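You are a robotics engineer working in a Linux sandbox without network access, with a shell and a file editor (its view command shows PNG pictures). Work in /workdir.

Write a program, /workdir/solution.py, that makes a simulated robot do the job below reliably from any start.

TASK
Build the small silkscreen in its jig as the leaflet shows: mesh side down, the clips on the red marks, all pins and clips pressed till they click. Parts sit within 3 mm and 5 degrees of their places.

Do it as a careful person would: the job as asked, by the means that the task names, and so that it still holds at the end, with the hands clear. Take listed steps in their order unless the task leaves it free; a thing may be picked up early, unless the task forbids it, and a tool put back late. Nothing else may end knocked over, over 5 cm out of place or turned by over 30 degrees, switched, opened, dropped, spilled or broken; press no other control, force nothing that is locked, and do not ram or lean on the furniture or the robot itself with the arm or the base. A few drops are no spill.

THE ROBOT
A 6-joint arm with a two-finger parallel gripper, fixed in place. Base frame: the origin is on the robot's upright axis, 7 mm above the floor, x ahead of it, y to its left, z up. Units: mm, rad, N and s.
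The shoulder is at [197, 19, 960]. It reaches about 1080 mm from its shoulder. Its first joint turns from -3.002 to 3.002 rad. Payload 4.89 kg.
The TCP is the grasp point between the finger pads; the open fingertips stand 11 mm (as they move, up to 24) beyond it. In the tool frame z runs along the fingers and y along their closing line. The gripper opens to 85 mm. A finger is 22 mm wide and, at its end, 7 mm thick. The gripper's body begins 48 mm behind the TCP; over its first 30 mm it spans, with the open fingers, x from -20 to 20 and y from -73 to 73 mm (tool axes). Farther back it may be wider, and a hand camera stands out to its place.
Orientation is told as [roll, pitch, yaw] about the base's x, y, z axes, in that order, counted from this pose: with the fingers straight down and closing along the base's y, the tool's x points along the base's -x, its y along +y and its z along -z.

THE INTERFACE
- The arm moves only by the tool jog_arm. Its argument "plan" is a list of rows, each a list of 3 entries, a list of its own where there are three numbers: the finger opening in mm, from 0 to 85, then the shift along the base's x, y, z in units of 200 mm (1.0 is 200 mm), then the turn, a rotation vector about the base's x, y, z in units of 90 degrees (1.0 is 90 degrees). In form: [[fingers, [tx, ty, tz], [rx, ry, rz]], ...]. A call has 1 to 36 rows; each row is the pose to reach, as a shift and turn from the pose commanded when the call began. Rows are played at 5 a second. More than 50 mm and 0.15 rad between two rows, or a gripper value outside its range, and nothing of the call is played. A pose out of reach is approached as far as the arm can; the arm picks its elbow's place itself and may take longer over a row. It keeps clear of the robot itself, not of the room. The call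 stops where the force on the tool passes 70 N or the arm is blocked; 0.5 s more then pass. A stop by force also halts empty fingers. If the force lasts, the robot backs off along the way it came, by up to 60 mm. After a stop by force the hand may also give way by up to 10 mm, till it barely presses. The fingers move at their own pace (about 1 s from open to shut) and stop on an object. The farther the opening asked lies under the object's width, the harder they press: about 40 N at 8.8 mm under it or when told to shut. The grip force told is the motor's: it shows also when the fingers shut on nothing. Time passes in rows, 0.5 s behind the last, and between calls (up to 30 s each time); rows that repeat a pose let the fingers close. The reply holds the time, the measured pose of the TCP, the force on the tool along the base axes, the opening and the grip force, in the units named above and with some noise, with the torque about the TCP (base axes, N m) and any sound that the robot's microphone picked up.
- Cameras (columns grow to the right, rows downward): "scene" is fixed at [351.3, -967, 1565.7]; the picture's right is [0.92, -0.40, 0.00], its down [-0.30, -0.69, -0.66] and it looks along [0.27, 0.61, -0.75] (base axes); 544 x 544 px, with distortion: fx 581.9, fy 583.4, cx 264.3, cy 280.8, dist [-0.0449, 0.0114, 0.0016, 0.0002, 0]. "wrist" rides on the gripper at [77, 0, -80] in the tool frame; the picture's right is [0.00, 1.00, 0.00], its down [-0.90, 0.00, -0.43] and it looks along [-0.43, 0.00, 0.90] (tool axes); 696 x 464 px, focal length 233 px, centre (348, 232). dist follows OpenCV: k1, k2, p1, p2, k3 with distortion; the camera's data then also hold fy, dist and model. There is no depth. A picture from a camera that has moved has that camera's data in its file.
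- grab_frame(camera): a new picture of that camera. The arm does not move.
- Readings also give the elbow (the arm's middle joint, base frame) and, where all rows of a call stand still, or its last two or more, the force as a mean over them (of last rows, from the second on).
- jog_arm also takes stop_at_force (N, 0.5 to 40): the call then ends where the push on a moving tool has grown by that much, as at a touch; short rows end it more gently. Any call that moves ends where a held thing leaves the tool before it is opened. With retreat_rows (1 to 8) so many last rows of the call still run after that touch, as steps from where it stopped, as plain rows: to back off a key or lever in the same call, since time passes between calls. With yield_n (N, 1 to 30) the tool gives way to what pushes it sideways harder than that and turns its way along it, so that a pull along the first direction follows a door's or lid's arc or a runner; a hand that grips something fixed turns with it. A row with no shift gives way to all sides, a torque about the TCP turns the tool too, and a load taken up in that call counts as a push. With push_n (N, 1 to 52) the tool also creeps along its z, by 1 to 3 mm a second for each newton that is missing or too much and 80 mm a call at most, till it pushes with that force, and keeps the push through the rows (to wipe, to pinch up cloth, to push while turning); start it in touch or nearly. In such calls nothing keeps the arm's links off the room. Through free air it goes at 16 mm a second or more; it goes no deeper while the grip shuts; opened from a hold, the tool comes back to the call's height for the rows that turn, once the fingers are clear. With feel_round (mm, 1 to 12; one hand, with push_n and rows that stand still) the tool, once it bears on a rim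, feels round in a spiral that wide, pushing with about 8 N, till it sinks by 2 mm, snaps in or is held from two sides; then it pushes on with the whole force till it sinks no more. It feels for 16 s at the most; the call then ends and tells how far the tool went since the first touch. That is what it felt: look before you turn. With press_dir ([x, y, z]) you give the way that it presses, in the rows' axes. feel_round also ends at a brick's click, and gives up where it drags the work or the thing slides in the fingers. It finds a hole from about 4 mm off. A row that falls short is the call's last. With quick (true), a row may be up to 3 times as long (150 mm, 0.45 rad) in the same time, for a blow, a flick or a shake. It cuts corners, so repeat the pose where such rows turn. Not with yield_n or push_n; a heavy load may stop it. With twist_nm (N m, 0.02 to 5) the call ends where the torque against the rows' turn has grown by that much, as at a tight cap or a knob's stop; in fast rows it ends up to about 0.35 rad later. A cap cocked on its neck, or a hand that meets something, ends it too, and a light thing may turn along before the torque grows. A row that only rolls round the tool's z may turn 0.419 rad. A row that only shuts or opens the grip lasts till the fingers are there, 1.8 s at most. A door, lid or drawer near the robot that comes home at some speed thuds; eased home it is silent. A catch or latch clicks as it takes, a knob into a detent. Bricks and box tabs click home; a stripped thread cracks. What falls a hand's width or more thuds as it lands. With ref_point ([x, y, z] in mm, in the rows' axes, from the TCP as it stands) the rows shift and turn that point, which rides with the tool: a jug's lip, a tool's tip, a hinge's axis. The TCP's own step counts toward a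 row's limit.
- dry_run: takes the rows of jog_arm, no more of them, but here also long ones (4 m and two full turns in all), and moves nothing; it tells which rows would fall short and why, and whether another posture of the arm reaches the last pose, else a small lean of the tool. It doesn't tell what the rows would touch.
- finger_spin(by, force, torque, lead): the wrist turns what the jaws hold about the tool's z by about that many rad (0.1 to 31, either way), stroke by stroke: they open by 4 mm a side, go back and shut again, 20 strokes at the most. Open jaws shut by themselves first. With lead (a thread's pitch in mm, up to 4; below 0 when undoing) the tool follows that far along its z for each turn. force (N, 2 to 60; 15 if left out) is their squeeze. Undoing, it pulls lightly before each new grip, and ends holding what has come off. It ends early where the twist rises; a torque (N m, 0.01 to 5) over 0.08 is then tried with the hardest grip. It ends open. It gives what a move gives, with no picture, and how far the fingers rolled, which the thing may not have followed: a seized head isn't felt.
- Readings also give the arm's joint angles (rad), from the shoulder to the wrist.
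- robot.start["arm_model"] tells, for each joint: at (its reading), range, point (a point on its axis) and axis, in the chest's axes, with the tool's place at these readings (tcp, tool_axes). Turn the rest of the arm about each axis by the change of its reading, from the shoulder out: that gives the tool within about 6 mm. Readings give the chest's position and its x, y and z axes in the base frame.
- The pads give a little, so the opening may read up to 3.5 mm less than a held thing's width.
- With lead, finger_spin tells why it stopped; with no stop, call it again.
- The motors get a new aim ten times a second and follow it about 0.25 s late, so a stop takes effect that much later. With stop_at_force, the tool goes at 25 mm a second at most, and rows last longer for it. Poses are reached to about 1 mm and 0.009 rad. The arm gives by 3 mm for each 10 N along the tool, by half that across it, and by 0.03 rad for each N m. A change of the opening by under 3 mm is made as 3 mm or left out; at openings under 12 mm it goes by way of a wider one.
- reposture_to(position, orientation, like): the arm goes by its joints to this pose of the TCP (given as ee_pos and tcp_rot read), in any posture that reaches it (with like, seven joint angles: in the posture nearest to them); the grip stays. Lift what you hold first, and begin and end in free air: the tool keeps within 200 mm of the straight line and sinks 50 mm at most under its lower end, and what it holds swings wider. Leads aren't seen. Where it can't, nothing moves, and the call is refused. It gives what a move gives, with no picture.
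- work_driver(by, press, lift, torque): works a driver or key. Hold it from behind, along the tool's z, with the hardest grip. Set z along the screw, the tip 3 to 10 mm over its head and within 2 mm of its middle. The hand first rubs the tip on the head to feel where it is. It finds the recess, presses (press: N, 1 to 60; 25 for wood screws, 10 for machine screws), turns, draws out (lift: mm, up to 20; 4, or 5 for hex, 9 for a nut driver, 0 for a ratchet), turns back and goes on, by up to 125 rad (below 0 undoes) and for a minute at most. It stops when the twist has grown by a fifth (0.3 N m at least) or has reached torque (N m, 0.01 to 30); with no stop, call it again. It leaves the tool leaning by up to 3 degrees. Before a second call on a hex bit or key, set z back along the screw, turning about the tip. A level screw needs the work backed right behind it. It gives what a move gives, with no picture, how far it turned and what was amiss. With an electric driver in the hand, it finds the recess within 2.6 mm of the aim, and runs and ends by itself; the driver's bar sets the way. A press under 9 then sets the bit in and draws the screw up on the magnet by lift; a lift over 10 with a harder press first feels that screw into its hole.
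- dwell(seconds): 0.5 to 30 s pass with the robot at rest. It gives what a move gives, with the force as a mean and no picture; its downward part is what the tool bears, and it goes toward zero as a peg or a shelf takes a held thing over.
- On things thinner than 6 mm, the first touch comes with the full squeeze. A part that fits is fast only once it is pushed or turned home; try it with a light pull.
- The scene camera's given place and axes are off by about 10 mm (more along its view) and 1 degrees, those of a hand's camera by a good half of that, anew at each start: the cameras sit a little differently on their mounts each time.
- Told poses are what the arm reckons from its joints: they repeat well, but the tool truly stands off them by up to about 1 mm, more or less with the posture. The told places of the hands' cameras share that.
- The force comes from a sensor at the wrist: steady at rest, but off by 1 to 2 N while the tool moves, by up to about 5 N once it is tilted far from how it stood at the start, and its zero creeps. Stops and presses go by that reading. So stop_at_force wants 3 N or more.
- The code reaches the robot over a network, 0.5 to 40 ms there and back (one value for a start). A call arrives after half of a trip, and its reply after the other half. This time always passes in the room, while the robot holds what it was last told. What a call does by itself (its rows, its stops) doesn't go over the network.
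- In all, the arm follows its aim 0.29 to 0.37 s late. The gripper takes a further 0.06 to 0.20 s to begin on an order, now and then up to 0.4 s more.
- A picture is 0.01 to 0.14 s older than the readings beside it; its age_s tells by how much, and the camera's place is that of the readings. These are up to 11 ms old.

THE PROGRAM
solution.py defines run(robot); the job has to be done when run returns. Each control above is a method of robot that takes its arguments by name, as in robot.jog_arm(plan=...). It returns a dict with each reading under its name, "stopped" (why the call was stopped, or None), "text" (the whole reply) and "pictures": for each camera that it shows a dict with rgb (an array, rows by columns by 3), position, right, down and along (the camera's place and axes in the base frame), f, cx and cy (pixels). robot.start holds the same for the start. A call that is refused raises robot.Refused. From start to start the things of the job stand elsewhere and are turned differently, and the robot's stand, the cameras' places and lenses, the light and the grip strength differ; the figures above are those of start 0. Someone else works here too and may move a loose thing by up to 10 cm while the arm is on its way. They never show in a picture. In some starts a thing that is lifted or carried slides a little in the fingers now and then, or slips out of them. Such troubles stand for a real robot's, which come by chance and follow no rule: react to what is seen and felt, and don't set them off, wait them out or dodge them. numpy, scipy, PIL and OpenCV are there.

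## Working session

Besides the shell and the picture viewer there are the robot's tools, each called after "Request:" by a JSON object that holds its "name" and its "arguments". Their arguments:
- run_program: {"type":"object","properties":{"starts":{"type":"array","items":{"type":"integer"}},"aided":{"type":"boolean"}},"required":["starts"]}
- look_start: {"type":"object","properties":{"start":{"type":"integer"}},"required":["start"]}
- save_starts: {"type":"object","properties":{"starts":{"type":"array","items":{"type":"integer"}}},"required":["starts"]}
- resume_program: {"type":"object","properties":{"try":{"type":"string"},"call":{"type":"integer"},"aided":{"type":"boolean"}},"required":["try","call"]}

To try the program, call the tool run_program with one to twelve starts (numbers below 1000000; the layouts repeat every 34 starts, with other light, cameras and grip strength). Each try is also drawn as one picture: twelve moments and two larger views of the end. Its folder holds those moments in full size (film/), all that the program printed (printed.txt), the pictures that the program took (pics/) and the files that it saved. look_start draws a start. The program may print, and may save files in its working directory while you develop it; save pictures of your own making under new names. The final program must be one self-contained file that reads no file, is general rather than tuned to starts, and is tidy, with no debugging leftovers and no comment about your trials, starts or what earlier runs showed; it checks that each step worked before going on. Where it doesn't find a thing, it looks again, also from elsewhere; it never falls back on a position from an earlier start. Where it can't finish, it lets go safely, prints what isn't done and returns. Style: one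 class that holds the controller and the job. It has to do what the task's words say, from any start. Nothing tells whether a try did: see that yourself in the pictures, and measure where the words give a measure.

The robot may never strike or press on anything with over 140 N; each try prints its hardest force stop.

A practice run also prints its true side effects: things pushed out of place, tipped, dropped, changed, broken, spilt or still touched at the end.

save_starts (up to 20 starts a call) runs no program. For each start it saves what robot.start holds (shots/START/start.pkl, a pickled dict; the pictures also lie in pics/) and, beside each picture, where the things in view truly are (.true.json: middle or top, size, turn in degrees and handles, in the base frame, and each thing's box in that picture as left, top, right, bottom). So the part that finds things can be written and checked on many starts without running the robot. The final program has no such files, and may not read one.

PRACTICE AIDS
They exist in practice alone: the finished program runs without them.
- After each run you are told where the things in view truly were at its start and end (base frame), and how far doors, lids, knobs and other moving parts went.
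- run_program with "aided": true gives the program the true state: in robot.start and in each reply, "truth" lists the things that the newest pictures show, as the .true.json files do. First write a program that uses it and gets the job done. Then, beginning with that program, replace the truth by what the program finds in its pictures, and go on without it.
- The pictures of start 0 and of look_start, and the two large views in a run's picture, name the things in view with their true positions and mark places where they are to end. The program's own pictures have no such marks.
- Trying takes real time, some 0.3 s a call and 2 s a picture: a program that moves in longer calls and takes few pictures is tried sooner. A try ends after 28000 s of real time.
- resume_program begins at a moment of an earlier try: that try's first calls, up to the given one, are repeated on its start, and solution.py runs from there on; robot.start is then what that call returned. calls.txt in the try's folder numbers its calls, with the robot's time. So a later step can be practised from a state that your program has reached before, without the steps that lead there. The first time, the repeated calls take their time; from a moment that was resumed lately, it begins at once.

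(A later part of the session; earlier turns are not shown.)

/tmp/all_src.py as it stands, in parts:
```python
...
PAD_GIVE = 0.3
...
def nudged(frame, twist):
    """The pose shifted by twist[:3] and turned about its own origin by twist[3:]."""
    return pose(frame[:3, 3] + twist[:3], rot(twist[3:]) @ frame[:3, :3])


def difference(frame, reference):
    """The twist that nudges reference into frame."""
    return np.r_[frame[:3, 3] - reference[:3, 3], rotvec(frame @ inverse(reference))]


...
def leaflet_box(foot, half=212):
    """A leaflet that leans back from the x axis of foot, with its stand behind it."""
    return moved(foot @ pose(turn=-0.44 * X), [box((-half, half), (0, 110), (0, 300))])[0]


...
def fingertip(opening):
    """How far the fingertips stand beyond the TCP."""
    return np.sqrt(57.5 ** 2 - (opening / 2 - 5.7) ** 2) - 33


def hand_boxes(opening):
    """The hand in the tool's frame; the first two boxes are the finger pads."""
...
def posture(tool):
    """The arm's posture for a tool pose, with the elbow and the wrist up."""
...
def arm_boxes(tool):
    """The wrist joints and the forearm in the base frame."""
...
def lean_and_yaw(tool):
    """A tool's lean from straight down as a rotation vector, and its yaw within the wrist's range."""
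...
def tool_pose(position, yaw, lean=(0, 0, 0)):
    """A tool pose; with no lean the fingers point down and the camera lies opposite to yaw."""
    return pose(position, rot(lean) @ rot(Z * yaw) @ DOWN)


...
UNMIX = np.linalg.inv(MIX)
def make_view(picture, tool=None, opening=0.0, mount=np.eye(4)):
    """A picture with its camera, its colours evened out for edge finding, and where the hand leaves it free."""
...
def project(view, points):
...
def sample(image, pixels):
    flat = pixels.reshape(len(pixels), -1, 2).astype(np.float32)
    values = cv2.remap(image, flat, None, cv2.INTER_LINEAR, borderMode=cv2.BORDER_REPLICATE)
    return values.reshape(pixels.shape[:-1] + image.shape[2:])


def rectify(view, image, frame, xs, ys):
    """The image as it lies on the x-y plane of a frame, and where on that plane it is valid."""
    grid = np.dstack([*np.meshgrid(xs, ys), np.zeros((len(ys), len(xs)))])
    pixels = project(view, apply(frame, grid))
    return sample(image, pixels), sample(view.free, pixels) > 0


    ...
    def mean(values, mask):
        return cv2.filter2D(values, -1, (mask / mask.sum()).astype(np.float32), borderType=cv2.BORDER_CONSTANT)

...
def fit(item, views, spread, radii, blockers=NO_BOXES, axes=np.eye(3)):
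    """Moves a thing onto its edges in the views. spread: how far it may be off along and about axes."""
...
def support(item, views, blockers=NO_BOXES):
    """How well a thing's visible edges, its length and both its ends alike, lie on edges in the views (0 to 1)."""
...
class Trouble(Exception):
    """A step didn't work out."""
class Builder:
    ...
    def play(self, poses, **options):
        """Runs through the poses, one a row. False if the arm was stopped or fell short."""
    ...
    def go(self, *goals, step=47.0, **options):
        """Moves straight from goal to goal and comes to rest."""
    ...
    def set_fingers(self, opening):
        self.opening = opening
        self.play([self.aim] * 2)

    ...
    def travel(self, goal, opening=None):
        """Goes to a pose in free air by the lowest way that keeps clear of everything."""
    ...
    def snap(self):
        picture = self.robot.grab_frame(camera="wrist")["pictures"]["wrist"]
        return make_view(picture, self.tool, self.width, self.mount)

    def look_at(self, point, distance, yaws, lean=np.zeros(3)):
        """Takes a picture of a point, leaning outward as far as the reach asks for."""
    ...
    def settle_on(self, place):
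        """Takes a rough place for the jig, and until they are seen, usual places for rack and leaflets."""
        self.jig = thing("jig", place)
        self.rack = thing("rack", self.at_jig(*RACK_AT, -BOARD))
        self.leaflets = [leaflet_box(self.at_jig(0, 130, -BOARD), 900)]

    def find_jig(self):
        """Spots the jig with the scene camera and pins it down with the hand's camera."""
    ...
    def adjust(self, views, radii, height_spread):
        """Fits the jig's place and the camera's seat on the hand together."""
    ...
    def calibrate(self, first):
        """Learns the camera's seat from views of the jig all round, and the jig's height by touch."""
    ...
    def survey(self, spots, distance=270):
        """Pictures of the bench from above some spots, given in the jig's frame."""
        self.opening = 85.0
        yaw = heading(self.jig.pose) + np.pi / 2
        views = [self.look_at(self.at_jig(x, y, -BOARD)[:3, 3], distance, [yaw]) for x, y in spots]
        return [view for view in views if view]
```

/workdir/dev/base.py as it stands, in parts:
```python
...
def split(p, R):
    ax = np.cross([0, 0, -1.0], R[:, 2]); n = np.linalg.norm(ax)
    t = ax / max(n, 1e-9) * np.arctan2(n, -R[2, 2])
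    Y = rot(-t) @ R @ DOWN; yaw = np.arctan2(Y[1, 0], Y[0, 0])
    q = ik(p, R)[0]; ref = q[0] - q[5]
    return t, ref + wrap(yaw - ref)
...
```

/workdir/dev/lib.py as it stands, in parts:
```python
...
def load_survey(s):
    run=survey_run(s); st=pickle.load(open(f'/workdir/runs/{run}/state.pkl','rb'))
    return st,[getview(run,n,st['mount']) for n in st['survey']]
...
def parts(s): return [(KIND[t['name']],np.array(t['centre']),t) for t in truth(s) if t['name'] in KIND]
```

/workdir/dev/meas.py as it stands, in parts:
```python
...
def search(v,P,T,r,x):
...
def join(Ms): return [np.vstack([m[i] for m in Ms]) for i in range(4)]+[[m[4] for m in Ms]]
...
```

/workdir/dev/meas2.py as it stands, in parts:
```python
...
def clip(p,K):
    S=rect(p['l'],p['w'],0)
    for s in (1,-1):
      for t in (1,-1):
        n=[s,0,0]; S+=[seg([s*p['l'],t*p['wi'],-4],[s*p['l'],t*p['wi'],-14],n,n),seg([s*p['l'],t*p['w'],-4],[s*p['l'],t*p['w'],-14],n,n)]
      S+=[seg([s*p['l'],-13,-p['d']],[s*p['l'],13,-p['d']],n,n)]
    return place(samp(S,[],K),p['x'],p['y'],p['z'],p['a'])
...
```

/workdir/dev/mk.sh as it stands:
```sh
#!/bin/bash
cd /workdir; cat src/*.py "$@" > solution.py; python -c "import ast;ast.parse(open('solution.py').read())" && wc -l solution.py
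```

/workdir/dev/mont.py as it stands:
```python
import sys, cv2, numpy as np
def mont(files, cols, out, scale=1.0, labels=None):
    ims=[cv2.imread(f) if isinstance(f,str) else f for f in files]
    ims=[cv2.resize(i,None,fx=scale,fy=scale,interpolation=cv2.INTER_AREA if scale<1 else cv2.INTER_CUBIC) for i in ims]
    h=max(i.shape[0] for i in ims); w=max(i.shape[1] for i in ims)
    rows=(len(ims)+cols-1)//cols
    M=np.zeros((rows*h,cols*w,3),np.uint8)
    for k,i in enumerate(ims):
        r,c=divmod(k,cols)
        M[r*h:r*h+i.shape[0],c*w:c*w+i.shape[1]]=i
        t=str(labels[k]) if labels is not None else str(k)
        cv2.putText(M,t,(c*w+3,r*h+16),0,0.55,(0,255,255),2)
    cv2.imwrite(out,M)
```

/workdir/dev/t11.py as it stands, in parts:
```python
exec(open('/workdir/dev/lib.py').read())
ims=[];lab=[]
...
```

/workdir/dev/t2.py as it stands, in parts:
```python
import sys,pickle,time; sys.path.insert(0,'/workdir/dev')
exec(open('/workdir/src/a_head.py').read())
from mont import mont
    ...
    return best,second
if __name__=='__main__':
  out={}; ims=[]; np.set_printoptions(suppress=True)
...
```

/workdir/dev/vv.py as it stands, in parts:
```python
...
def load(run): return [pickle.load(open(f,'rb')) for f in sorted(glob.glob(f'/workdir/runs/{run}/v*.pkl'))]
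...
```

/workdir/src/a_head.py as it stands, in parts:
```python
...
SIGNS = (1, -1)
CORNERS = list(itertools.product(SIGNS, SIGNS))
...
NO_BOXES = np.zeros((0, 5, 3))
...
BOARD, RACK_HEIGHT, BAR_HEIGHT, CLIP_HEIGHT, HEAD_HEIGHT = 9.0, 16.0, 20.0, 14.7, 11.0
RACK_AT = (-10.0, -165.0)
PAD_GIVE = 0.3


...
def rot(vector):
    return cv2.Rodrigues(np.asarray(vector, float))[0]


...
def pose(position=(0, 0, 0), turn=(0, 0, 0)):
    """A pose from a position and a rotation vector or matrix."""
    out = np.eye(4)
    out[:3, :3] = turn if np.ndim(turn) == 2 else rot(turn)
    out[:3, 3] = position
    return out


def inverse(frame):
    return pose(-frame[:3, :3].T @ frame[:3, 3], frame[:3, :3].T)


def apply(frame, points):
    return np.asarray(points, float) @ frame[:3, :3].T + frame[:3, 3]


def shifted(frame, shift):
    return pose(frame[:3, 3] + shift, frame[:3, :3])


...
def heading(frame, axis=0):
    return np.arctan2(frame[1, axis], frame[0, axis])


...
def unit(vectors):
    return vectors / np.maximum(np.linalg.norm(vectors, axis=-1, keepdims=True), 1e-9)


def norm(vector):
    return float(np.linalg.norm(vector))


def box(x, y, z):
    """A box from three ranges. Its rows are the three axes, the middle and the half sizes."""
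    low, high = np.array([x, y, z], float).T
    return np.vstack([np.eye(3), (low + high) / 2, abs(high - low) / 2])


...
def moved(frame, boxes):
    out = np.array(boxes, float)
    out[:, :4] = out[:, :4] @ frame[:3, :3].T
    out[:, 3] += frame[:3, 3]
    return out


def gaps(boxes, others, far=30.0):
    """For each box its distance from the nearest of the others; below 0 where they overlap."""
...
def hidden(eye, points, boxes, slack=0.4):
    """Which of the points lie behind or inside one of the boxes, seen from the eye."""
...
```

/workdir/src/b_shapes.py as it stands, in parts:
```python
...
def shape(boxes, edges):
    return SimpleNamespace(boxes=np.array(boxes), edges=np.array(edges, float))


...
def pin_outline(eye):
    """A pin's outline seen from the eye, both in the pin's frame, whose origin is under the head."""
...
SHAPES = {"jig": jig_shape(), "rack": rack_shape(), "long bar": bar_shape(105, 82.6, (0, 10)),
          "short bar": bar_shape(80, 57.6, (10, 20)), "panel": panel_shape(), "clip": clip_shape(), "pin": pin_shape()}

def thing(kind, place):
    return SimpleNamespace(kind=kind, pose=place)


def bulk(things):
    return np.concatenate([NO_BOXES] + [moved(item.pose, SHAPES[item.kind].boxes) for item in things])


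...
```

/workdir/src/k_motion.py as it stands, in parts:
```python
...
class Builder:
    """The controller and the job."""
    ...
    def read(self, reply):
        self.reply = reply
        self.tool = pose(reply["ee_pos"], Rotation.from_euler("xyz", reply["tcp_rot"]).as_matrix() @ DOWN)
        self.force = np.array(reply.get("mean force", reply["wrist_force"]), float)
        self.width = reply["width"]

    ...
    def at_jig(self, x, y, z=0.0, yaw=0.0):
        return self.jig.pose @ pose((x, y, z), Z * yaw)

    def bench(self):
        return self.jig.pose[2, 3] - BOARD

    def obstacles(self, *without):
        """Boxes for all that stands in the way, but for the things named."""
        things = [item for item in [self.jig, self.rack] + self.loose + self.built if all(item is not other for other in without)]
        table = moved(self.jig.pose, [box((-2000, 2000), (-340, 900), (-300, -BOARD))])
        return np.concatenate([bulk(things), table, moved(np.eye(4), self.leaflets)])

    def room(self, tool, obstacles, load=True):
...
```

View /workdir/view/a.png

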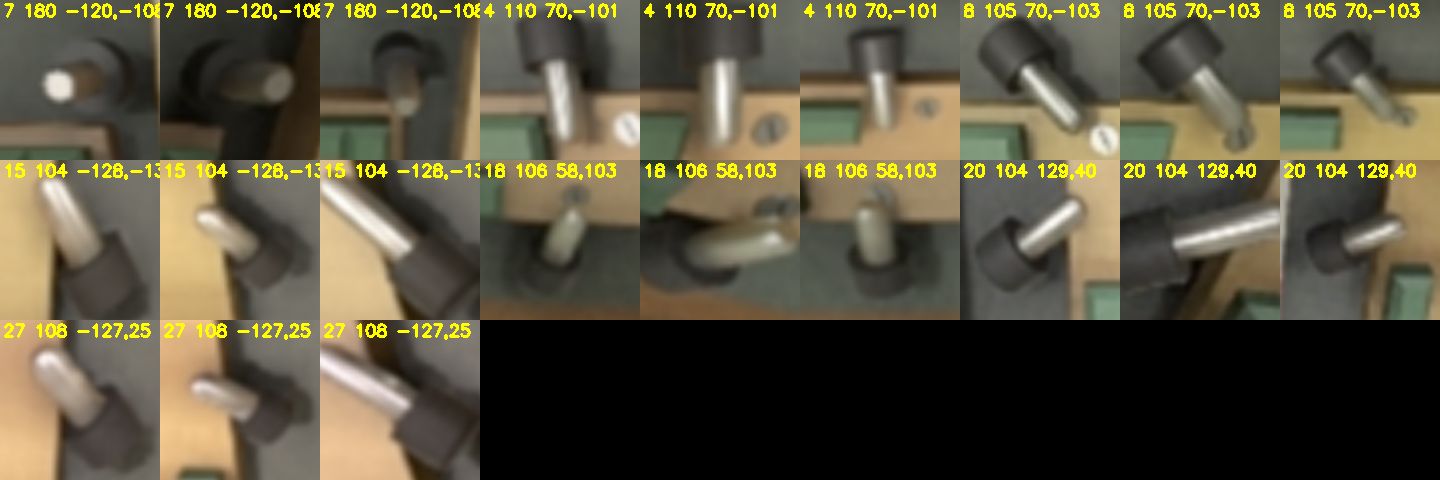

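```bash
cd /workdir && cat > src/e_detect.py <<'E'


# ---- Finding parts ----

def pin_rest(tilt):
    """A pin with its head on the ground, tilted from head up; the tip points along -x."""
    return pose((0, 0, 8 * np.sin(tilt) + max(0.0, -HEAD_HEIGHT * np.cos(tilt))), tilt * Y)


PIN_LYING, PIN_STANDING = pin_rest(1.326), pin_rest(np.pi)
PIN_TILTS = (1.326, 1.6, 1.86)
RESTS = {"panel": [pose()], "long bar": [pose()], "short bar": [pose()], "clip": [pose()], "pin": [PIN_LYING, PIN_STANDING]}

# Where a thing shows its colour, and its bounds of lightness, redness and yellowness against the jig's board.
COLOURS = {"jig": ([(x, y, 0) for x in (-60, -20, 20, 60) for y in (-40, 0, 40)], None, None),
           "long bar": ([(x, 0, 18) for x in range(-50, 51, 20)], (-0.3, -0.25, -1), (1, 0.2, 1)),
           "short bar": ([(x, 0, 18) for x in range(-50, 51, 20)], (-0.9, -0.05, -1), (0.15, 0.45, 1)),
           "panel": ([(x, y, 1) for x in (-40, 0, 40) for y in (-20, 20)], (-1, -0.4, -0.05), (1, 0.1, 2)),
           "clip": ([(x, y, 14) for x in (-10, 0, 10) for y in (-5, 5)], (-2, 0.3, -2), (1, 2, 1)),
           "pin": ([(0, 0, 4), (0, 0, 7)], (-2.5, -0.5, -1.5), (-0.1, 0.05, 0.1))}


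def plan_maps(views, frame, xs, ys):
    """Edge directions (as doubled angles) and log colours on a plane, averaged over the views."""
    edges, colours, total = 0.0, 0.0, 1e-4
    for view in views:
        image, valid = rectify(view, view.tones, frame, xs, ys)
        eye = apply(inverse(frame), view.camera[:3, 3])
        square = (xs - eye[0]) ** 2 + (ys[:, None] - eye[1]) ** 2 + eye[2] ** 2
        weight = (cv2.erode(valid.astype(np.uint8), np.ones((3, 3))) * (eye[2] * 250 / square) ** 2.5).astype(np.float32)[..., None]
        right, up = cv2.Sobel(image, -1, 1, 0, scale=0.25), cv2.Sobel(image, -1, 0, 1, scale=0.25)
        xx, xy, yy = ((a * b).sum(axis=2) for a, b in ((right, right), (right, up), (up, up)))
        edges = edges + weight * np.dstack([xx - yy, 2 * xy]) / (xx + yy + 0.8)[..., None]
        colours = colours + weight * np.log(np.maximum(image @ UNMIX, 3) ** 2)
        total = total + weight
    return SimpleNamespace(edges=cv2.GaussianBlur(edges / (total + 0.01), (0, 0), 0.7), colours=colours / total, xs=xs, ys=ys)


def spot_leaflet(maps):
    """The best match for the foot of a leaflet, a long step from dark to white."""
    light, step = maps.colours.min(axis=2), maps.xs[1] - maps.xs[0]
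    best = (-np.inf, None)
    for angle in range(-30, 31):
        turn = cv2.getRotationMatrix2D((light.shape[1] / 2, light.shape[0] / 2), angle, 1.0)
        level = cv2.blur(cv2.warpAffine(light, turn, light.shape[::-1], borderMode=cv2.BORDER_REPLICATE), (1, 3))
        score = cv2.blur(np.tanh(2 * (level[4:] - level[:-4])), (int(420 / step), 1), borderType=cv2.BORDER_CONSTANT)
        row, column = np.unravel_index(score.argmax(), score.shape)
        if score[row, column] > best[0]:
            x, y = cv2.invertAffineTransform(turn) @ (column, row + 2, 1) * step + (maps.xs[0], maps.ys[0])
            best = (score[row, column], pose((x, y, 0), Z * np.radians(angle)))
    return best


def top_outline(kind, rest):
    """The edge samples of a resting part that show from above, and the height where they lie."""
    if kind == "pin":
        edges = pin_outline(apply(inverse(rest), 300 * Z + X))
        return apply(rest, edges[:, 0]), edges[:, 1] @ rest[:3, :3].T, 24.0 if rest is PIN_STANDING else 7.0
    edges = SHAPES[kind].edges
    points, tangents, normals = apply(rest, edges[:, 0]), edges[:, 1] @ rest[:3, :3].T, edges[:, 2] @ rest[:3, :3].T
    keep = (normals[:, 2] > 0.9) & (points[:, 2] > points[:, 2].max() - 1)
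    return points[keep], tangents[keep], float(np.round(points[keep, 2].max()))


def pin_shading(maps, yaw=None):
    """How much each cell looks like a bright shaft: upright, or with a dark head lying toward yaw."""
    light, step = maps.colours.mean(axis=2), maps.xs[1] - maps.xs[0]

    def at(x, y, blur):
        shift = np.c_[np.eye(2), -(rot(Z * (yaw or 0.0)) @ (x, y, 0))[:2] / step]
        return cv2.warpAffine(cv2.GaussianBlur(light, (0, 0), blur / step), shift, light.shape[::-1], borderMode=cv2.BORDER_REPLICATE)

    if yaw is None:
        return at(0, 0, 1.5) - np.max([at(8 * np.cos(angle), 8 * np.sin(angle), 1.5) for angle in np.arange(8) * np.pi / 4], axis=0)
    head, shaft = at(6, 0, 2.5), np.minimum(at(-6, 0, 1.2), at(-11, 0, 1.2))
    around = sum(np.clip(at(x, y, 1.5) - head, -0.3, 0.3) for x, y in ((6, 12), (6, -12), (16, 0)))
    return np.clip((shaft - head) / 0.5, 0, 1) * np.clip(0.5 + around / 1.2, 0, 1)


def candidates(maps, kind, rest, count):
    """The best places (x, y, yaw, score) for a resting part on the maps of a plane."""
    points, tangents, _ = top_outline(kind, rest)
    step, reach = maps.xs[1] - maps.xs[0], np.linalg.norm(points[:, :2], axis=1).max()
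    half = int(reach / step) + 2
    padded = cv2.copyMakeBorder(maps.edges, half, half, half, half, cv2.BORDER_CONSTANT)
    period = 2 * np.pi if kind == "pin" else np.pi
    best, best_yaw = np.zeros((2,) + maps.edges.shape[:2], np.float32)
    if rest is PIN_STANDING:
        best, period = pin_shading(maps).astype(np.float32), 0.0
    for yaw in np.linspace(0, period, int(period * reach / 3.6), endpoint=False):
        cells = np.round(points @ rot(Z * yaw).T / step).astype(int) + half
        doubled = 2 * (np.arctan2(tangents[:, 1], tangents[:, 0]) + yaw)
        kernel = np.zeros((2 * half + 1, 2 * half + 1, 2), np.float32)
        np.add.at(kernel, (cells[:, 1], cells[:, 0]), -np.c_[np.cos(doubled), np.sin(doubled)] / len(points))
        score = cv2.matchTemplate(padded, kernel, cv2.TM_CCORR) * (pin_shading(maps, yaw) if kind == "pin" else 1)
        best_yaw[score > best] = yaw
        best = np.maximum(best, score)
    rows, columns = np.nonzero((best >= cv2.dilate(best, np.ones((9, 9)))) & (best > 0.05))
    order = np.argsort(-best[rows, columns])[:count]
    return [(maps.xs[c], maps.ys[r], float(best_yaw[r, c]), best[r, c]) for r, c in zip(rows[order], columns[order])]


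def nearest(views, item, count):
    """The views that see a thing best."""
    middle = item.pose[None, :3, 3]
    ranked = sorted(views, key=lambda view: norm(view.camera[:3, 3] - middle) + 150 * (sample(view.free, project(view, middle))[0] == 0))
    return ranked[:count]


def tint(item, points, views, blockers):
    """Lightness, redness and yellowness at points in a thing's frame; NaN if they can't be seen."""
    points, found = apply(item.pose, points), []
    for view in views:
        pixels = project(view, points)
        seen = (sample(view.free, pixels) > 0) & ~hidden(view.camera[:3, 3], points, blockers)
        found += list(np.log(sample(view.rgb, pixels)[seen] + 5))
    red, green, blue = np.median(found, axis=0) if found else [np.nan] * 3
    return np.array([(red + green + blue) / 3, red - green, green - blue])


def merit(item, views, blockers, board):
    """How sure it is, by edges and by colour against the board's tint, that a part is there (0 to 1)."""
    points, low, high = COLOURS[item.kind]
    colour = tint(item, points, views, blockers)
    sure = support(item, views, blockers) * (1.0 if (low < colour - board).all() and (colour - board < high).all() else 0.4)
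    if item.kind == "pin":
        shine = tint(item, [(0, 0, z) for z in (-7, -10, -13)], views, blockers)[0] - colour[0]
        sure *= np.clip(np.nan_to_num(shine) / 0.4, 0.3, 1)
    return sure


def settle(item, views, blockers, board, slack=3.0):
    """Fits a resting part to the views, a lying pin from each of its tilts, and rates it."""
    starts, lying = [item.pose], item.kind == "pin" and abs(item.pose[2, 2]) < 0.7
    if lying:
        head = apply(item.pose, (0, 0, 5.5))
        ground = pose(item.pose[:3, 3] - pin_rest(np.arccos(item.pose[2, 2]))[2, 3] * Z, Z * heading(item.pose, 2))
        starts = [ground @ pin_rest(tilt) for tilt in PIN_TILTS]
        starts = [shifted(start, (head - apply(start, (0, 0, 5.5))) * (1, 1, 0)) for start in starts]
    tries = [thing(item.kind, start) for start in starts]
    for other in tries:
        spread = (slack, slack, 0.5, 0.06, 0.06, 0.2) if lying else (slack, slack, 0.5, 0.01, 0.01, 0.1)
        fit(other, views, spread, [radius for radius in (9, 7, 5, 4, 3, 3, 2, 2, 1.5) if radius <= slack + 1], blockers)
        other.merit = merit(other, views, blockers, board)
    vars(item).update(vars(max(tries, key=lambda other: other.merit)))
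E
cat > src/m_find.py <<'E'

    def find(self, views, levels=(0.0,)):
        """Looks in the views for all parts that aren't built in, lying on some levels over the bench."""
        xs, ys, maps = np.arange(-470, 470, 1.5), np.arange(-320, 260, 1.5), {}
        self.loose = []
        for kind, rests in RESTS.items():
            wanted, options, known = len(self.vacancies(kind)), [], bulk(self.things())
            for level, rest in itertools.product(levels, rests if wanted else []):
                height = level + top_outline(kind, rest)[2]
                if height not in maps:
                    maps[height] = plan_maps(views, self.at_jig(0, 0, height - BOARD), xs, ys)
                for x, y, yaw, score in candidates(maps[height], kind, rest, 24 if kind == "pin" else wanted + 5):
                    item = thing(kind, self.at_jig(x, y, level - BOARD, yaw) @ rest)
                    if gaps(bulk([item])[:1], known).min() > -5:
                        settle(item, nearest(views, item, 4), known, self.board)
                        item.score = score
                        options.append(item)
            self.options = getattr(self,'options',[]) + options
            for item in sorted(options, key=lambda item: -item.merit):
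                if wanted and item.merit > 0.25 and gaps(bulk([item]), bulk(self.things())).min() > -3:
                    self.loose.append(item)
                    wanted -= 1
E
python - <<'E'
import re
p='/workdir/src/a_head.py'; s=open(p).read()
s=s.replace('''PAD_GIVE = 0.3
''','''PAD_GIVE = 0.3
''')
open(p,'w').write(s)
p='/workdir/src/b_shapes.py'; s=open(p).read()
s=s.replace('''def thing(kind, place):
    return SimpleNamespace(kind=kind, pose=place)
''','''# The parts' places in the jig's frame, in the leaflet's order.
PLACES = {"long bar": [pose((0, s * 69, 0)) for s in SIGNS],
          "short bar": [pose((s * 94, 0, 0), Z * np.pi / 2) for s in SIGNS],
          "pin": [pose((s * 94, t * 69, BAR_HEIGHT)) for s, t in CORNERS],
          "panel": [pose()],
          "clip": [pose((s * 40, t * 65.6, 22.5 - CLIP_HEIGHT), Z * np.pi / 2) for s, t in CORNERS]}


def thing(kind, place):
    return SimpleNamespace(kind=kind, pose=place)
''')
open(p,'w').write(s)
p='/workdir/src/k_motion.py'; s=open(p).read()
s=s.replace('''    def obstacles(self, *without):
        """Boxes for all that stands in the way, but for the things named."""
        things = [item for item in [self.jig, self.rack] + self.loose + self.built if all(item is not other for other in without)]
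        table = moved(self.jig.pose, [box((-2000, 2000), (-340, 900), (-300, -BOARD))])
        return np.concatenate([bulk(things), table, moved(np.eye(4), self.leaflets)])
''','''    def things(self, *without):
        return [item for item in [self.jig, self.rack] + self.loose + self.built if all(item is not other for other in without)]

    def vacancies(self, kind):
        """The numbers of the places that still wait for a part of this kind."""
        return [slot for slot in range(len(PLACES[kind])) if not any((item.kind, item.slot) == (kind, slot) for item in self.built)]

    def obstacles(self, *without):
        """Boxes for all that stands in the way, but for the things named."""
        table = moved(self.jig.pose, [box((-2000, 2000), (-340, 900), (-300, -BOARD))])
        return np.concatenate([bulk(self.things(*without)), table, moved(np.eye(4), self.leaflets)])
''')
open(p,'w').write(s)
E
cat > dev/t12.py <<'E'
exec(open('/workdir/dev/lib.py').read())
from multiprocessing import Pool
cv2.setNumThreads(1)
def offline(s):
    st,S=load_survey(s); b=Builder.__new__(Builder); b.loose,b.built,b.held=[],[],None; b.settle_on(st['jig']); b.mount=st['mount']
    b.board=tint(b.jig,COLOURS['jig'][0],S,NO_BOXES); return b,S
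MID={'pin':(0,0,-3.5),'clip':(0,0,7.3)}
def err(s,it): return min((norm(apply(it.pose,MID.get(it.kind,(0,0,10)))-c),t['tilt']) for k,c,t in parts(s) if k==it.kind)
def job(s):
    b,S=offline(s); t=time.time(); b.find(S); out=f'{s:2d} {time.time()-t:.0f}s jig {support(b.jig,S,bulk(b.loose)):.2f} n={len(b.loose)} '
    for it in b.loose:
        e,tl=err(s,it); tilt=np.degrees(np.arccos(it.pose[2,2]))
        if e>2.5 or it.merit<0.4 or abs(tilt-tl)>9: out+=f'[{it.kind} e{e:.1f} m{it.merit:.2f} t{tilt:.0f}/{tl}] '
    F=[(o.merit,o.kind,o.score) for o in b.options if err(s,o)[0]>12]
    out+=' false %.2f %s %.2f'%max(F)
    sc,P=spot_leaflet(plan_maps(S,b.at_jig(0,0,-9),np.arange(-470,470,1.5),np.arange(40,290,1.5)))
    return out+f' leaf {sc:.2f}',(b.jig.pose,[(it.kind,it.pose) for it in b.loose],b.at_jig(0,0,-9)@P)
if __name__=='__main__':
    with Pool(2) as p: R=p.map(job,range(34))
    for r in R: print(r[0])
    pickle.dump([r[1] for r in R],open('/workdir/dev/worlds.pkl','wb'))
E
python dev/t12.py
```

```text
 0 8s jig 0.85 n=13  false 0.31 pin 0.24 leaf 0.95
 1 8s jig 0.87 n=13  false 0.32 pin 0.19 leaf 0.95
 2 8s jig 0.88 n=13 [pin e2.5 m0.47 t86/76]  false 0.33 panel 0.32 leaf 0.97
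 3 9s jig 0.84 n=13 [panel e2.9 m0.84 t0/0] [clip e2.7 m0.79 t0/0] [clip e2.7 m0.78 t1/0] [clip e2.5 m0.73 t1/0]  false 0.44 pin 0.16 leaf 0.92
 4 9s jig 0.84 n=13 [pin e1.3 m0.38 t91/92] [pin e4.1 m0.36 t103/110]  false 0.29 long bar 0.64 leaf 0.97
 5 8s jig 0.88 n=13  false 0.30 long bar 0.65 leaf 0.90
 6 8s jig 0.86 n=13  false 0.28 long bar 0.67 leaf 0.95
 7 8s jig 0.88 n=13 [pin e2.4 m0.52 t105/92]  false 0.29 panel 0.31 leaf 0.97
 8 9s jig 0.86 n=13 [pin e2.3 m0.49 t102/92]  false 0.34 long bar 0.63 leaf 0.92
 9 9s jig 0.82 n=13 [pin e1.2 m0.53 t81/92] [pin e1.4 m0.46 t85/76]  false 0.32 long bar 0.70 leaf 0.84
10 9s jig 0.88 n=13 [pin e1.3 m0.39 t79/76]  false 0.32 panel 0.32 leaf 0.94
11 8s jig 0.84 n=13  false 0.30 long bar 0.64 leaf 0.97
12 8s jig 0.81 n=13 [pin e1.4 m0.45 t89/76] [pin e398.0 m0.40 t69/91]  false 0.40 pin 0.17 leaf 0.97
13 8s jig 0.80 n=13  false 0.28 long bar 0.64 leaf 0.91
14 9s jig 0.84 n=13  false 0.37 short bar 0.43 leaf 0.95
15 9s jig 0.85 n=13  false 0.36 pin 0.17 leaf 0.95
16 8s jig 0.84 n=13  false 0.29 long bar 0.64 leaf 0.98
17 8s jig 0.84 n=13  false 0.37 panel 0.43 leaf 0.95
18 8s jig 0.84 n=13 [pin e5.8 m0.39 t104/106]  false 0.33 long bar 0.62 leaf 0.97
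19 8s jig 0.84 n=13  false 0.32 pin 0.20 leaf 0.94
20 9s jig 0.85 n=13  false 0.32 panel 0.33 leaf 0.97
21 9s jig 0.85 n=13  false 0.28 pin 0.08 leaf 0.95
22 9s jig 0.89 n=13  false 0.38 pin 0.19 leaf 0.96
23 8s jig 0.76 n=13 [pin e0.9 m0.43 t90/76] [pin e1.8 m0.37 t81/76]  false 0.28 pin 0.12 leaf 0.95
24 9s jig 0.82 n=13 [pin e3.5 m0.47 t108/92]  false 0.31 pin 0.18 leaf 0.91
25 9s jig 0.88 n=13  false 0.30 long bar 0.63 leaf 0.97
26 8s jig 0.87 n=13  false 0.41 pin 0.26 leaf 0.95
27 8s jig 0.87 n=13  false 0.31 pin 0.26 leaf 0.98
28 9s jig 0.88 n=13  false 0.28 long bar 0.64 leaf 0.96
29 9s jig 0.84 n=13  false 0.36 panel 0.27 leaf 0.96
30 8s jig 0.81 n=13 [pin e1.8 m0.50 t76/92] [pin e1.0 m0.39 t77/76] [pin e1.0 m0.37 t88/76]  false 0.25 long bar 0.63 leaf 0.95
31 8s jig 0.85 n=13  false 0.37 panel 0.36 leaf 0.95
32 8s jig 0.84 n=13 [pin e2.8 m0.48 t81/92]  false 0.43 pin 0.30 leaf 0.91
33 8s jig 0.86 n=13  false 0.30 panel 0.33 leaf 0.93
```

```bash
cd /workdir && cat > src/f_grasp.py <<'E'


# ---- Grasps ----

def pinches(item):
    """Where a part can be pinched: point and closing line in its frame, width, the pads' depth under the point, cost."""
    if item.kind == "pin":
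        up = item.pose[2, :3]
        depth = 8 * norm(up[:2]) + 5.5 * abs(up[2]) - 1.6
        lines = [rot(Z * angle) @ X for angle in np.arange(8) * np.pi / 8] if abs(up[2]) > 0.9 else [unit(np.cross(up, Z))]
        return [(6.5 * Z, line, 16.0, depth + up[2] - less, less / 2) for line in lines for less in (0, 2)]
    if item.kind == "clip":
        return [(7.5 * Z, line, width, depth, 5.5 - depth) for line, width in ((X, 36.2), (Y, 24.0)) for depth in (5.0, 1.0)]
    if item.kind == "panel":
        return [(np.array([x, s * 54.15, 16]), Y, 6.1, 5.0, abs(x) / 40) for s in SIGNS for x in (0, -16, 16, -32, 32)] \
            + [(np.array([s * 79.15, y, 16]), X, 6.1, 5.0, 1 + abs(y) / 20) for s in SIGNS for y in (0, -16, 16)]
    return [(np.array([x, 0, 10]), Y, 22.0, depth, abs(x) / 40 + (6 - depth) / 6) for x in (0, -14, 14, -28, 28, -42, 42) for depth in (6.0, -2.0)]


def grasps(item):
    """The ways to take a part as it lies, each with the tool's pose in the part's frame."""
    found = []
    leans = np.arange(-0.84, 0.85, 0.12) if item.kind == "pin" else (0.0, 0.2, -0.2, 0.4, -0.4, 0.6, -0.6)
    for (point, line, width, depth, cost), lean, flip in itertools.product(pinches(item), leans, SIGNS):
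        line = flip * item.pose[:3, :3] @ line
        if abs(line[2]) < 0.5:
            along = rot(line * lean) @ unit(line * line[2] - Z)
            axes = np.c_[np.cross(line, along), line, along]
            sine, cosine = abs(np.sin(lean)), np.cos(lean)
            aside = np.clip(11 - (depth - 5 * cosine) / max(sine, 1e-6), 0, 6) * (lean != 0)
            inside = (depth - (11 - aside) * sine) / cosine
            spot = np.array([-np.sign(axes[2, 0]) * aside, 0, fingertip(width) - inside])
            tool = pose(apply(item.pose, point) - axes @ spot, axes)
            found.append(SimpleNamespace(tool=inverse(item.pose) @ tool, width=width, cost=cost))
    return found


def twins(kind, place):
    """The poses in which a part looks the same as at place."""
    return [place @ pose(turn=Z * angle) for angle in np.linspace(0, 2 * np.pi, 24 if kind == "pin" else 2, endpoint=False)]
E
cat > src/n_job.py <<'E'

    # ---- Taking and placing ----

    def strain(self, tool, width, obstacles):
        """The cost of having the hand at a pose round something of that width, and the opening that fits there."""
        arm = posture(tool)
        if not (arm.feasible and posture(shifted(tool, HOVER * Z)).feasible) or tool[2, 2] > -0.45 or gaps(arm_boxes(tool), obstacles).min() < 10:
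            return np.inf, width
        best = (np.inf, width)
        for spare in (16, 10, 6):
            boxes = moved(tool, np.concatenate([hand_boxes(width + spare), hand_boxes(width)[:2]]))
            free = gaps(boxes, obstacles) - np.r_[0, 0, [1] * 8, 5, 5, 5, 0, 0]
            near = min(free[2:-2].min(), gaps(boxes[[0, 1, -2, -1]], obstacles[:-1]).min())
            if free.min() > 0.6:
                best = min(best, ((16 - spare) / 12 + max(0.0, 4 - near) ** 2 / 6, width + spare))
            if best[0] == 0:
                break
        return best[0] + 3 * (1 + tool[2, 2]) ** 2 * 4 + (1 + tool[2, 2]) + max(0.0, abs(arm.roll) - 2.4) + max(0.0, arm.stretch - 780) / 30, best[1]

    def plan(self, item, goals, obstacles):
        """The cheapest grasp of a part with which it can be let go at one of the goals, or None."""
        options, best = [], None
        for grasp in grasps(item):
            cost, grasp.opening = self.strain(item.pose @ grasp.tool, grasp.width, obstacles)
            if item.kind == "pin" and grasp.tool[2, 0] > 0:
                cost += 1.0
            options.append((grasp.cost + cost, grasp))
        for cost, grasp in sorted(options, key=lambda option: option[0]):
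            for goal in goals if cost < (best.cost if best else np.inf) else []:
                more, release = self.strain(goal.pose @ grasp.tool, grasp.width, obstacles)
                if cost + more + goal.cost < (best.cost if best else np.inf):
                    best = SimpleNamespace(cost=cost + more + goal.cost, grasp=grasp, goal=goal, release=release)
        return best

    def place_of(self, kind, slot):
        """Where a part belongs, going by the parts that it has to fit."""
        place = self.jig.pose @ PLACES[kind][slot]
        if kind == "pin":
            holes = [apply(bar.pose, (x, 0, BAR_HEIGHT)) for bar in self.built if bar.kind == "short bar" for x in (-69, 69)]
            return pose(min(holes, key=lambda hole: norm(hole - place[:3, 3])), place[:3, :3])
        return place

    def goals(self, kind):
        return [SimpleNamespace(pose=shifted(twin, LET_GO[kind] * Z), slot=slot, cost=0.0)
                for slot in self.vacancies(kind) for twin in twins(kind, self.place_of(kind, slot))]

    def inspect(self, item):
        """Measures a loose part from close by."""
        views, middle = [], apply(item.pose, 7 * Z * (item.kind != "pin"))
        distance = 140 if item.kind in ("pin", "clip") else 190
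        first = heading(item.pose, 2) + np.pi / 2 if item.kind == "pin" else heading(item.pose) + np.pi / 2
        for yaw in (first, first + np.pi):
            view = self.look_at(middle, distance, [yaw])
            views += [view] if view else []
        settle(item, views, bulk(self.things(item)), self.board, 6)
        return views
E
python - <<'E'
p='/workdir/src/a_head.py'; s=open(p).read()
s=s.replace('''PAD_GIVE = 0.3
''','''PAD_GIVE = 0.3
HOVER = 40.0
LET_GO = {"long bar": 0.0, "short bar": 0.0, "pin": 9.0, "panel": 10.0, "clip": 0.0}
''')
open(p,'w').write(s)
p='/workdir/src/k_motion.py'; s=open(p).read()
s=s.replace('''        return np.concatenate([bulk(self.things(*without)), table, moved(np.eye(4), self.leaflets)])''','''        return np.concatenate([bulk(self.things(*without)), self.leaflets, table])''')
s=s.replace('''"""Boxes for all that stands in the way, but for the things named."""''','''"""Boxes for all that stands in the way, but for the things named; the last one is the bench."""''')
open(p,'w').write(s)
E
cat > dev/t13.py <<'E'
exec(open('/workdir/dev/lib.py').read())
from multiprocessing import Pool
W=pickle.load(open('/workdir/dev/worlds.pkl','rb'))
def world(s):
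    J,L,P=W[s]; b=Builder.__new__(Builder); b.loose,b.built,b.held=[thing(k,p) for k,p in L],[],None; b.settle_on(J)
    b.leaflets=[leaflet_box(P),leaflet_box(b.at_jig(640,105,-9),300),leaflet_box(b.at_jig(-760,105,-9),300)]; b.opening=b.width=85
    for it in b.loose:
        if it.kind=='pin':
            m=apply(it.pose,(0,0,-3.5)); e,t=min(((norm(m-c),t) for k,c,t in parts(s) if k=='pin'),key=lambda a:a[0])
            if e<8 and t['tilt']<170:
                p=pose((0,0,b.bench()),Z*heading(it.pose,2))@pin_rest(np.radians(t['tilt'])); it.pose=shifted(p,(m-apply(p,(0,0,-3.5)))*(1,1,0))
    return b
def job(s):
    b=world(s); out=f'{s:2d}'; t=time.time()
    for kind in PLACES:
        out+=' |'
        while b.vacancies(kind):
            P=[(b.plan(it,b.goals(kind),b.obstacles(it)),it) for it in b.loose if it.kind==kind]
            w,it=min(P,key=lambda a:a[0].cost if a[0] else 99)
            slot=w.goal.slot if w else b.vacancies(kind)[0]
            if not w: out+=' NONE(%d)'%np.degrees(np.arccos(it.pose[2,2]))
            elif kind=='pin': out+=' %.1f:%d/%d%s'%(w.cost,np.degrees(np.arccos(-(it.pose@w.grasp.tool)[2,2])),np.degrees(np.arccos(-w.grasp.tool[2,2])),'v' if w.grasp.tool[2,0]>0 else '')
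            else: out+=' %.1f'%w.cost
            b.loose=[o for o in b.loose if o is not it]; it.pose=b.place_of(kind,slot); it.slot=slot; b.built.append(it)
    return out+' %.0fs'%(time.time()-t)
if __name__=='__main__':
    with Pool(2) as p: print('\n'.join(p.map(job,range(34))))
E
OMP_NUM_THREADS=1 python dev/t13.py
```

```text
 0 | 0.0 0.0 | 0.0 0.0 | 1.7:41/34 1.9:41/34 3.0:41/34v NONE(91) | 1.5 | 0.5 0.5 0.5 3.9 13s
 1 | 0.0 1.4 | 0.0 0.0 | 3.9:48/43 3.9:48/43 3.6:27/48 3.9:20/55 | 1.5 | 0.5 0.5 0.5 1.9 13s
 2 | 0.0 0.4 | 0.0 0.0 | 2.2:41/34 2.8:41/34 NONE(92) NONE(76) | 1.6 | 0.5 0.5 0.7 NONE(0) 10s
 3 | 0.0 0.0 | 0.0 0.0 | 1.7:41/34 1.7:41/34 1.7:41/34 4.1:48/43 | 1.8 | 0.5 0.5 0.6 0.8 13s
 4 | 0.0 0.8 | 0.0 0.0 | 1.7:41/34 3.0:34/41 4.1:48/43 NONE(110) | 1.8 | 0.5 0.5 0.6 1.6 13s
 5 | 0.0 0.0 | 0.0 0.0 | 1.7:41/34 1.7:41/34 3.1:41/34v 4.1:41/34 | 1.5 | 0.5 0.5 0.5 0.6 16s
 6 | 0.0 0.0 | 0.0 0.0 | 1.7:41/34 1.7:41/34 4.8:48/43 NONE(76) | 1.5 | 0.5 0.5 0.5 0.6 12s
 7 | 0.0 0.0 | 0.0 0.0 | NONE(92) NONE(179) NONE(76) NONE(92) | 1.5 | 0.5 0.5 0.5 0.5 6s
 8 | 0.0 0.0 | 0.0 0.0 | 3.7:34/41v NONE(105) NONE(76) NONE(92) | 1.5 | 0.5 0.5 1.0 NONE(0) 5s
 9 | 0.0 0.0 | 0.0 0.0 | 1.7:41/34 2.0:41/34 3.9:48/43 NONE(91) | 2.5 | 0.5 0.5 0.5 2.2 9s
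10 | 0.2 0.0 | 0.0 0.0 | 2.3:41/34 2.7:41/34v 3.3:34/41 3.9:48/42 | 1.8 | 0.5 0.5 6.1 NONE(0) 15s
11 | 0.0 0.0 | 0.0 0.0 | 1.7:41/34 1.9:48/27 4.0:20/55 4.1:48/43 | 2.8 | 0.5 0.6 1.0 6.6 11s
12 | 0.0 0.0 | 0.0 0.0 | 1.7:41/34 3.0:34/41 3.6:34/41 NONE(68) | 1.8 | 0.5 0.5 0.5 0.6 14s
13 | 0.2 0.0 | 0.0 0.0 | 1.7:41/34 1.9:41/34 2.6:41/34 NONE(92) | 1.5 | 0.5 0.5 0.5 0.6 16s
14 | 0.0 1.5 | 0.0 0.0 | 2.1:41/34 NONE(76) NONE(76) NONE(76) | 3.0 | 0.5 0.6 1.5 NONE(0) 6s
15 | 0.2 0.0 | 0.0 0.3 | 1.7:41/34 NONE(104) NONE(90) NONE(76) | 1.5 | 0.5 0.5 0.5 NONE(0) 7s
16 | 0.0 0.5 | 0.0 0.0 | 1.7:41/34 3.9:48/43 5.0:48/27 NONE(76) | 1.5 | 0.5 0.5 0.5 0.6 8s
17 | 0.6 0.9 | 0.0 0.0 | 1.7:41/34 2.1:41/34 2.9:34/41 NONE(91) | 2.2 | 0.5 0.5 0.5 0.6 13s
18 | 0.0 0.0 | 0.0 0.0 | 2.2:41/34 2.7:41/34v NONE(92) NONE(106) | 2.0 | 0.5 0.5 0.6 NONE(1) 7s
19 | 0.0 0.1 | 0.4 0.0 | 1.7:41/34 1.7:41/34 4.1:48/43 NONE(76) | 2.5 | 0.5 0.5 0.5 2.2 9s
20 | 0.0 1.4 | 0.0 0.0 | 3.1:41/34 5.5:13/62v NONE(104) NONE(91) | 1.6 | 0.5 0.5 0.6 0.9 6s
21 | 0.0 0.0 | 0.0 0.0 | 2.2:41/34 3.7:20/55 5.3:13/62v NONE(92) | 1.6 | 0.5 0.5 0.6 2.3 7s
22 | 0.0 0.0 | 0.0 0.1 | 1.7:41/34 2.7:41/34v 4.1:48/43 6.4:41/49 | 1.5 | 0.5 0.5 0.5 NONE(0) 12s
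23 | 0.4 0.0 | 0.0 0.0 | NONE(76) NONE(76) NONE(92) NONE(76) | 1.6 | 0.5 0.5 0.5 2.3 4s
24 | 0.0 0.0 | 0.2 0.3 | 1.7:41/34 1.9:41/34 3.7:34/41v 4.1:48/43 | 1.5 | 0.5 0.5 0.5 1.1 14s
25 | 0.0 0.0 | 0.0 0.0 | 1.7:41/34 2.0:41/34 5.1:48/43 NONE(76) | 1.5 | 0.5 0.5 0.5 0.5 13s
26 | 0.0 1.4 | 0.0 0.0 | 1.7:41/34 1.7:41/34 3.2:41/34 NONE(92) | 2.0 | 0.5 0.5 0.5 0.8 10s
27 | 1.2 0.0 | 0.0 0.0 | 1.7:41/34 3.2:34/41 NONE(91) NONE(108) | 1.5 | 0.5 0.5 0.5 0.5 9s
28 | 0.0 0.0 | 0.4 0.0 | 1.9:41/34 3.0:34/41 NONE(76) NONE(92) | 1.8 | 0.5 0.5 0.6 NONE(1) 8s
29 | 0.1 0.1 | 0.6 0.0 | 1.7:41/34 1.7:41/34 4.1:48/43 NONE(76) | 3.2 | 0.5 0.5 1.4 NONE(0) 10s
30 | 0.0 0.0 | 0.0 0.1 | 1.8:41/34 NONE(92) NONE(76) NONE(76) | 1.6 | 0.5 0.5 NONE(0) NONE(0) 7s
31 | 2.0 0.4 | 0.0 0.0 | 3.9:48/43 NONE(92) NONE(76) NONE(76) | 1.6 | 0.5 0.5 0.5 0.8 5s
32 | 0.0 0.0 | 0.0 0.0 | 2.7:41/34v 5.7:13/62v NONE(76) NONE(92) | 2.7 | 0.5 0.6 0.9 NONE(0) 6s
33 | 0.0 0.5 | 0.0 0.0 | NONE(92) NONE(76) NONE(76) NONE(76) | 1.8 | 0.5 0.5 0.5 NONE(0) 3s
```

```bash
cd /workdir && cat > src/o_job.py <<'E'

    def stages(self, item):
        """Poses on free spots of the bench from which a part is easy to take."""
        obstacles, spots = self.obstacles(item)[:-1], []
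        for x, y in itertools.product(range(-280, 281, 20), range(-200, 61, 20)):
            spot = self.at_jig(x, y, -BOARD)[:3, 3]
            free = gaps(moved(pose(spot), [box((-1, 1), (-1, 1), (1, 3))]), obstacles, 80.0)[0]
            spots.append((free - abs(norm(spot[:2]) - 620) / 8, spot))
        spot = max(spots, key=lambda entry: entry[0])[1]
        inward = np.arctan2(-spot[1], -spot[0])
        rest = pin_rest(1.45) if item.kind == "pin" else pose()
        places = [(pose(spot + lift * Z, Z * (inward + turn)) @ rest, abs(turn) / 2 + lift / 4) for turn in (0, 0.6, -0.6, 1.2, -1.2) for lift in (1, 4, 7)]
        return [SimpleNamespace(pose=twin, slot=None, cost=cost) for place, cost in places for twin in twins(item.kind, place) if abs(twin[2, 1]) < 0.01 or abs(item.pose[2, 2]) > 0.9]

    def choose(self, item):
        obstacles = self.obstacles(item)
        way = self.plan(item, self.goals(item.kind), obstacles)
        if way is None or way.cost > 4.5:
            detour = self.plan(item, self.stages(item), obstacles)
            if detour and (way is None or detour.cost + 3.5 < way.cost):
                way = detour
        return way

    def take(self, item):
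        views = self.inspect(item)
        log("inspect", item.kind, len(views), "merit %.2f" % item.merit, "tilt %.1f" % np.degrees(np.arccos(item.pose[2, 2])), item.pose[:3, 3], views[-1].n if views else None, true(self, item))
        if item.merit < 0.3:
            raise Trouble("lost")
        way = self.choose(item)
        if way is None:
            raise Trouble("no grasp")
        self.travel(shifted(item.pose @ way.grasp.tool, HOVER * Z), way.grasp.opening)
        views.append(self.snap())
        before = item.pose
        blockers = bulk(self.things(item))
        fit(item, views[-1:], (1.5, 1.5, 0.3, 0.005, 0.005, 0.02), (3, 2, 1.5), blockers)
        log("  hover", views[-1].n, "cost %.1f slot" % way.cost, way.goal.slot, difference(item.pose, before), "support %.2f" % support(item, views[-1:], blockers))
        if support(item, views[-1:], blockers) < 0.25:
            raise Trouble("lost")
        tool = item.pose @ way.grasp.tool
        ok = self.go(shifted(tool, 22 * Z)) and self.go(tool, step=6.0, stop_at_force=6)
        log("  down", ok, difference(self.tool, tool), self.force)
        grip = inverse(self.tool) @ item.pose
        self.set_fingers(max(0.0, way.grasp.width - 10))
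        log("  shut", self.width, self.reply["gripper_force"], self.force, self.reply["stopped"])
        if abs(self.width - way.grasp.width) > 3.5:
            self.set_fingers(way.grasp.opening)
            self.go(shifted(self.aim, HOVER * Z))
            raise Trouble("missed")
        nominal = inverse(way.grasp.tool)
        self.grip = nudged(nominal, difference(grip, nominal) * (1, 0, 1, 0, 1, 0))
        self.held, self.loose = item, [other for other in self.loose if other is not item]
        self.go(shifted(self.aim, 25 * Z))
        self.check_grip()
        return way

    def check_grip(self):
        view = self.snap()
        item = self.held
        item.pose = self.tool @ self.grip
        fit(item, [view], (1.0, 0.3, 1.0, 0.01, 0.05, 0.01), (5, 4, 3, 2, 1.5, 1.5), axes=self.tool[:3, :3])
        log("  in hand", view.n, difference(inverse(self.tool) @ item.pose, self.grip), "support %.2f" % support(item, [view]), "w %.1f" % self.width, true(self, item))
        return view

    def put(self, way):
        item, goal = self.held, way.goal.pose
        hover = 28 - LET_GO[item.kind] / 2
        self.travel(shifted(goal, hover * Z) @ inverse(self.grip))
        self.check_grip()
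        tool = goal @ inverse(self.grip)
        ok = self.go(shifted(tool, -1.0 * Z), step=4.0, stop_at_force=10)
        log("  put", ok, difference(self.tool, tool), self.force, self.reply["moment"], self.reply["stopped"], heard(self))
        self.check_grip()
        item.pose = self.tool @ self.grip
        self.held = None
        self.set_fingers(way.release)
        self.go(shifted(self.aim, HOVER * Z))
        view = self.snap()
        log("  left", view.n, heard(self), true(self, item))
        item.slot = way.goal.slot
        if item.slot is None:
            self.loose.append(item)
            return
        item.pose = shifted(goal, -LET_GO[item.kind] * Z)
        self.built.append(item)
        if item.kind in ("pin", "clip"):
            self.press(item)
        else:
            views = [view, self.look_at(self.jig.pose[:3, 3], 190, [lean_and_yaw(self.aim)[1] + turn for turn in (1.57, -1.57)])]
            fit(item, views, (1.5, 1.5, 1.5, 0.02, 0.02, 0.02), (4, 3, 2, 1.5), bulk(self.things(item)))
            log("  sits", difference(inverse(self.jig.pose) @ item.pose, inverse(self.jig.pose) @ shifted(goal, -LET_GO[item.kind] * Z)), "support %.2f" % support(item, views, bulk(self.things(item))))

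    def press(self, item):
        top = apply(item.pose, (0, 0, HEAD_HEIGHT if item.kind == "pin" else CLIP_HEIGHT))
        tool = tool_pose(top + (fingertip(0) - PAD_GIVE) * Z, lean_and_yaw(self.aim)[1])
        self.travel(shifted(tool, 25 * Z), 0.0)
        ok = self.go(shifted(tool, -3 * Z), step=4.0, stop_at_force=4)
        log("  touch", ok, difference(self.tool, tool)[:3], self.force, heard(self))
        for force in (10, 20, 35, 50):
            self.play([self.aim] * 8, push_n=force)
            log("  push", force, difference(self.tool, tool)[:3], self.force, heard(self))
        self.go(shifted(tool, 30 * Z))
        view = self.snap()
        log("  pressed", view.n, true(self, item))

    def map_bench(self, more=()):
        views = self.survey([(-100, 40), (-300, 40), (-200, -95), (-300, -210), (-100, -210), (0, -95), (100, -210), (290, -210), (200, -95), (290, 40), (100, 40)], 245)
        if more:
            self.adjust(more + views, (2, 1.5, 1.5), 0.01)
            self.settle_on(self.jig.pose)
            self.board = tint(self.jig, COLOURS["jig"][0], views, NO_BOXES)
            ground = self.at_jig(0, 0, -BOARD)
            score, foot = spot_leaflet(plan_maps(views, ground, np.arange(-470, 470, 1.5), np.arange(40, 290, 1.5)))
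            if score > 0.5:
                self.leaflets = [leaflet_box(ground @ foot)] + [leaflet_box(self.at_jig(x, 105, -BOARD), 300) for x in (640, -760)]
        self.find(views)

    def build(self):
        self.map_bench(self.calibrate(self.find_jig()))
        for kind in PLACES:
            for attempt in range(12):
                if not self.vacancies(kind):
                    break
                try:
                    items = [item for item in self.loose if item.kind == kind]
                    if not items:
                        raise Trouble("none")
                    self.put(self.take(max(items, key=lambda item: item.merit)))
                except Trouble as trouble:
                    log("TROUBLE", trouble)
                    if self.held:
                        raise
                    self.map_bench()


def run(robot):
    Builder(robot).build()
E
cat > dev/log.py <<'E'


# ---- dev ----
import pickle as _pk, time as _tm, re as _re
_count=[0]
_B=[None]
def _logsnap(self):
    _B[0]=self
    r=self.robot.grab_frame(camera="wrist"); picture=r["pictures"]["wrist"]; self.truth=r.get('truth')
    v=make_view(picture,self.tool,self.width,self.mount); v.n=_count[0]
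    W=[(t.kind,t.pose,getattr(t,'slot',None)) for t in self.things() if t is not None]
    _pk.dump(dict(pic=picture,tool=self.tool,width=self.width,mount=self.mount,t=self.reply['t'],truth=self.truth,world=W,held=self.held and self.held.kind,grip=self.grip),open('v%03d.pkl'%_count[0],'wb')); _count[0]+=1
    return v
Builder.snap=_logsnap
np.set_printoptions(precision=2,suppress=True,linewidth=170)
def log(*a):
    with open('log.txt','a') as f: print('%4.0f'%(_B[0].reply['t'] if _B[0] else 0),*[np.round(x,3) if isinstance(x,np.ndarray) else x for x in a if not (isinstance(x,str) and x=='')],file=f)
def heard(b):
    return ' '.join(l for l in b.reply['text'].split('\n') if _re.search('sound|heard|click|thud',l))
_KIND={'long frame bar':'long bar','short frame bar':'short bar','yellow mesh panel':'panel','corner pin':'pin','red frame clip':'clip'}
def true(b,item):
    T=getattr(b,'truth',None)
    if not T: return ''
    if isinstance(T,dict): T=T.get('things') or sum([v if isinstance(v,list) else v.get('things',[]) for v in T.values()],[])
    m=apply(item.pose,{'pin':(0,0,-3.5),'clip':(0,0,7.3)}.get(item.kind,(0,0,10)))
    c=[(norm(np.array(t['centre'])-m),i) for i,t in enumerate(T) if _KIND.get(t['name'])==item.kind]
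    if not c: return 'T none'
    t=T[min(c)[1]]
    return 'T %s tilt %s/%.0f'%(np.round(np.array(t['centre'])-m,1),t['tilt'],np.degrees(np.arccos(np.clip(item.pose[2,2],-1,1))))
E
python - <<'E'
p='/workdir/src/e_detect.py'; s=open(p).read()
s=s.replace('''        other.merit = merit(other, views, blockers, board)
''','''        if lying:
            other.pose = pose(other.pose[:3, 3], Z * heading(other.pose, 2)) @ pose(turn=np.arccos(other.pose[2, 2]) * Y)
        other.merit = merit(other, views, blockers, board)
''')
open(p,'w').write(s)
p='/workdir/src/f_grasp.py'; s=open(p).read()
s=s.replace("np.arange(8) * np.pi / 8","np.arange(6) * np.pi / 6")
open(p,'w').write(s)
p='/workdir/src/m_find.py'; s=open(p).read()
s=s.replace("            self.options = getattr(self,'options',[]) + options\n","")
open(p,'w').write(s)
E
dev/mk.sh dev/log.py
```

```text
1094 solution.py
```

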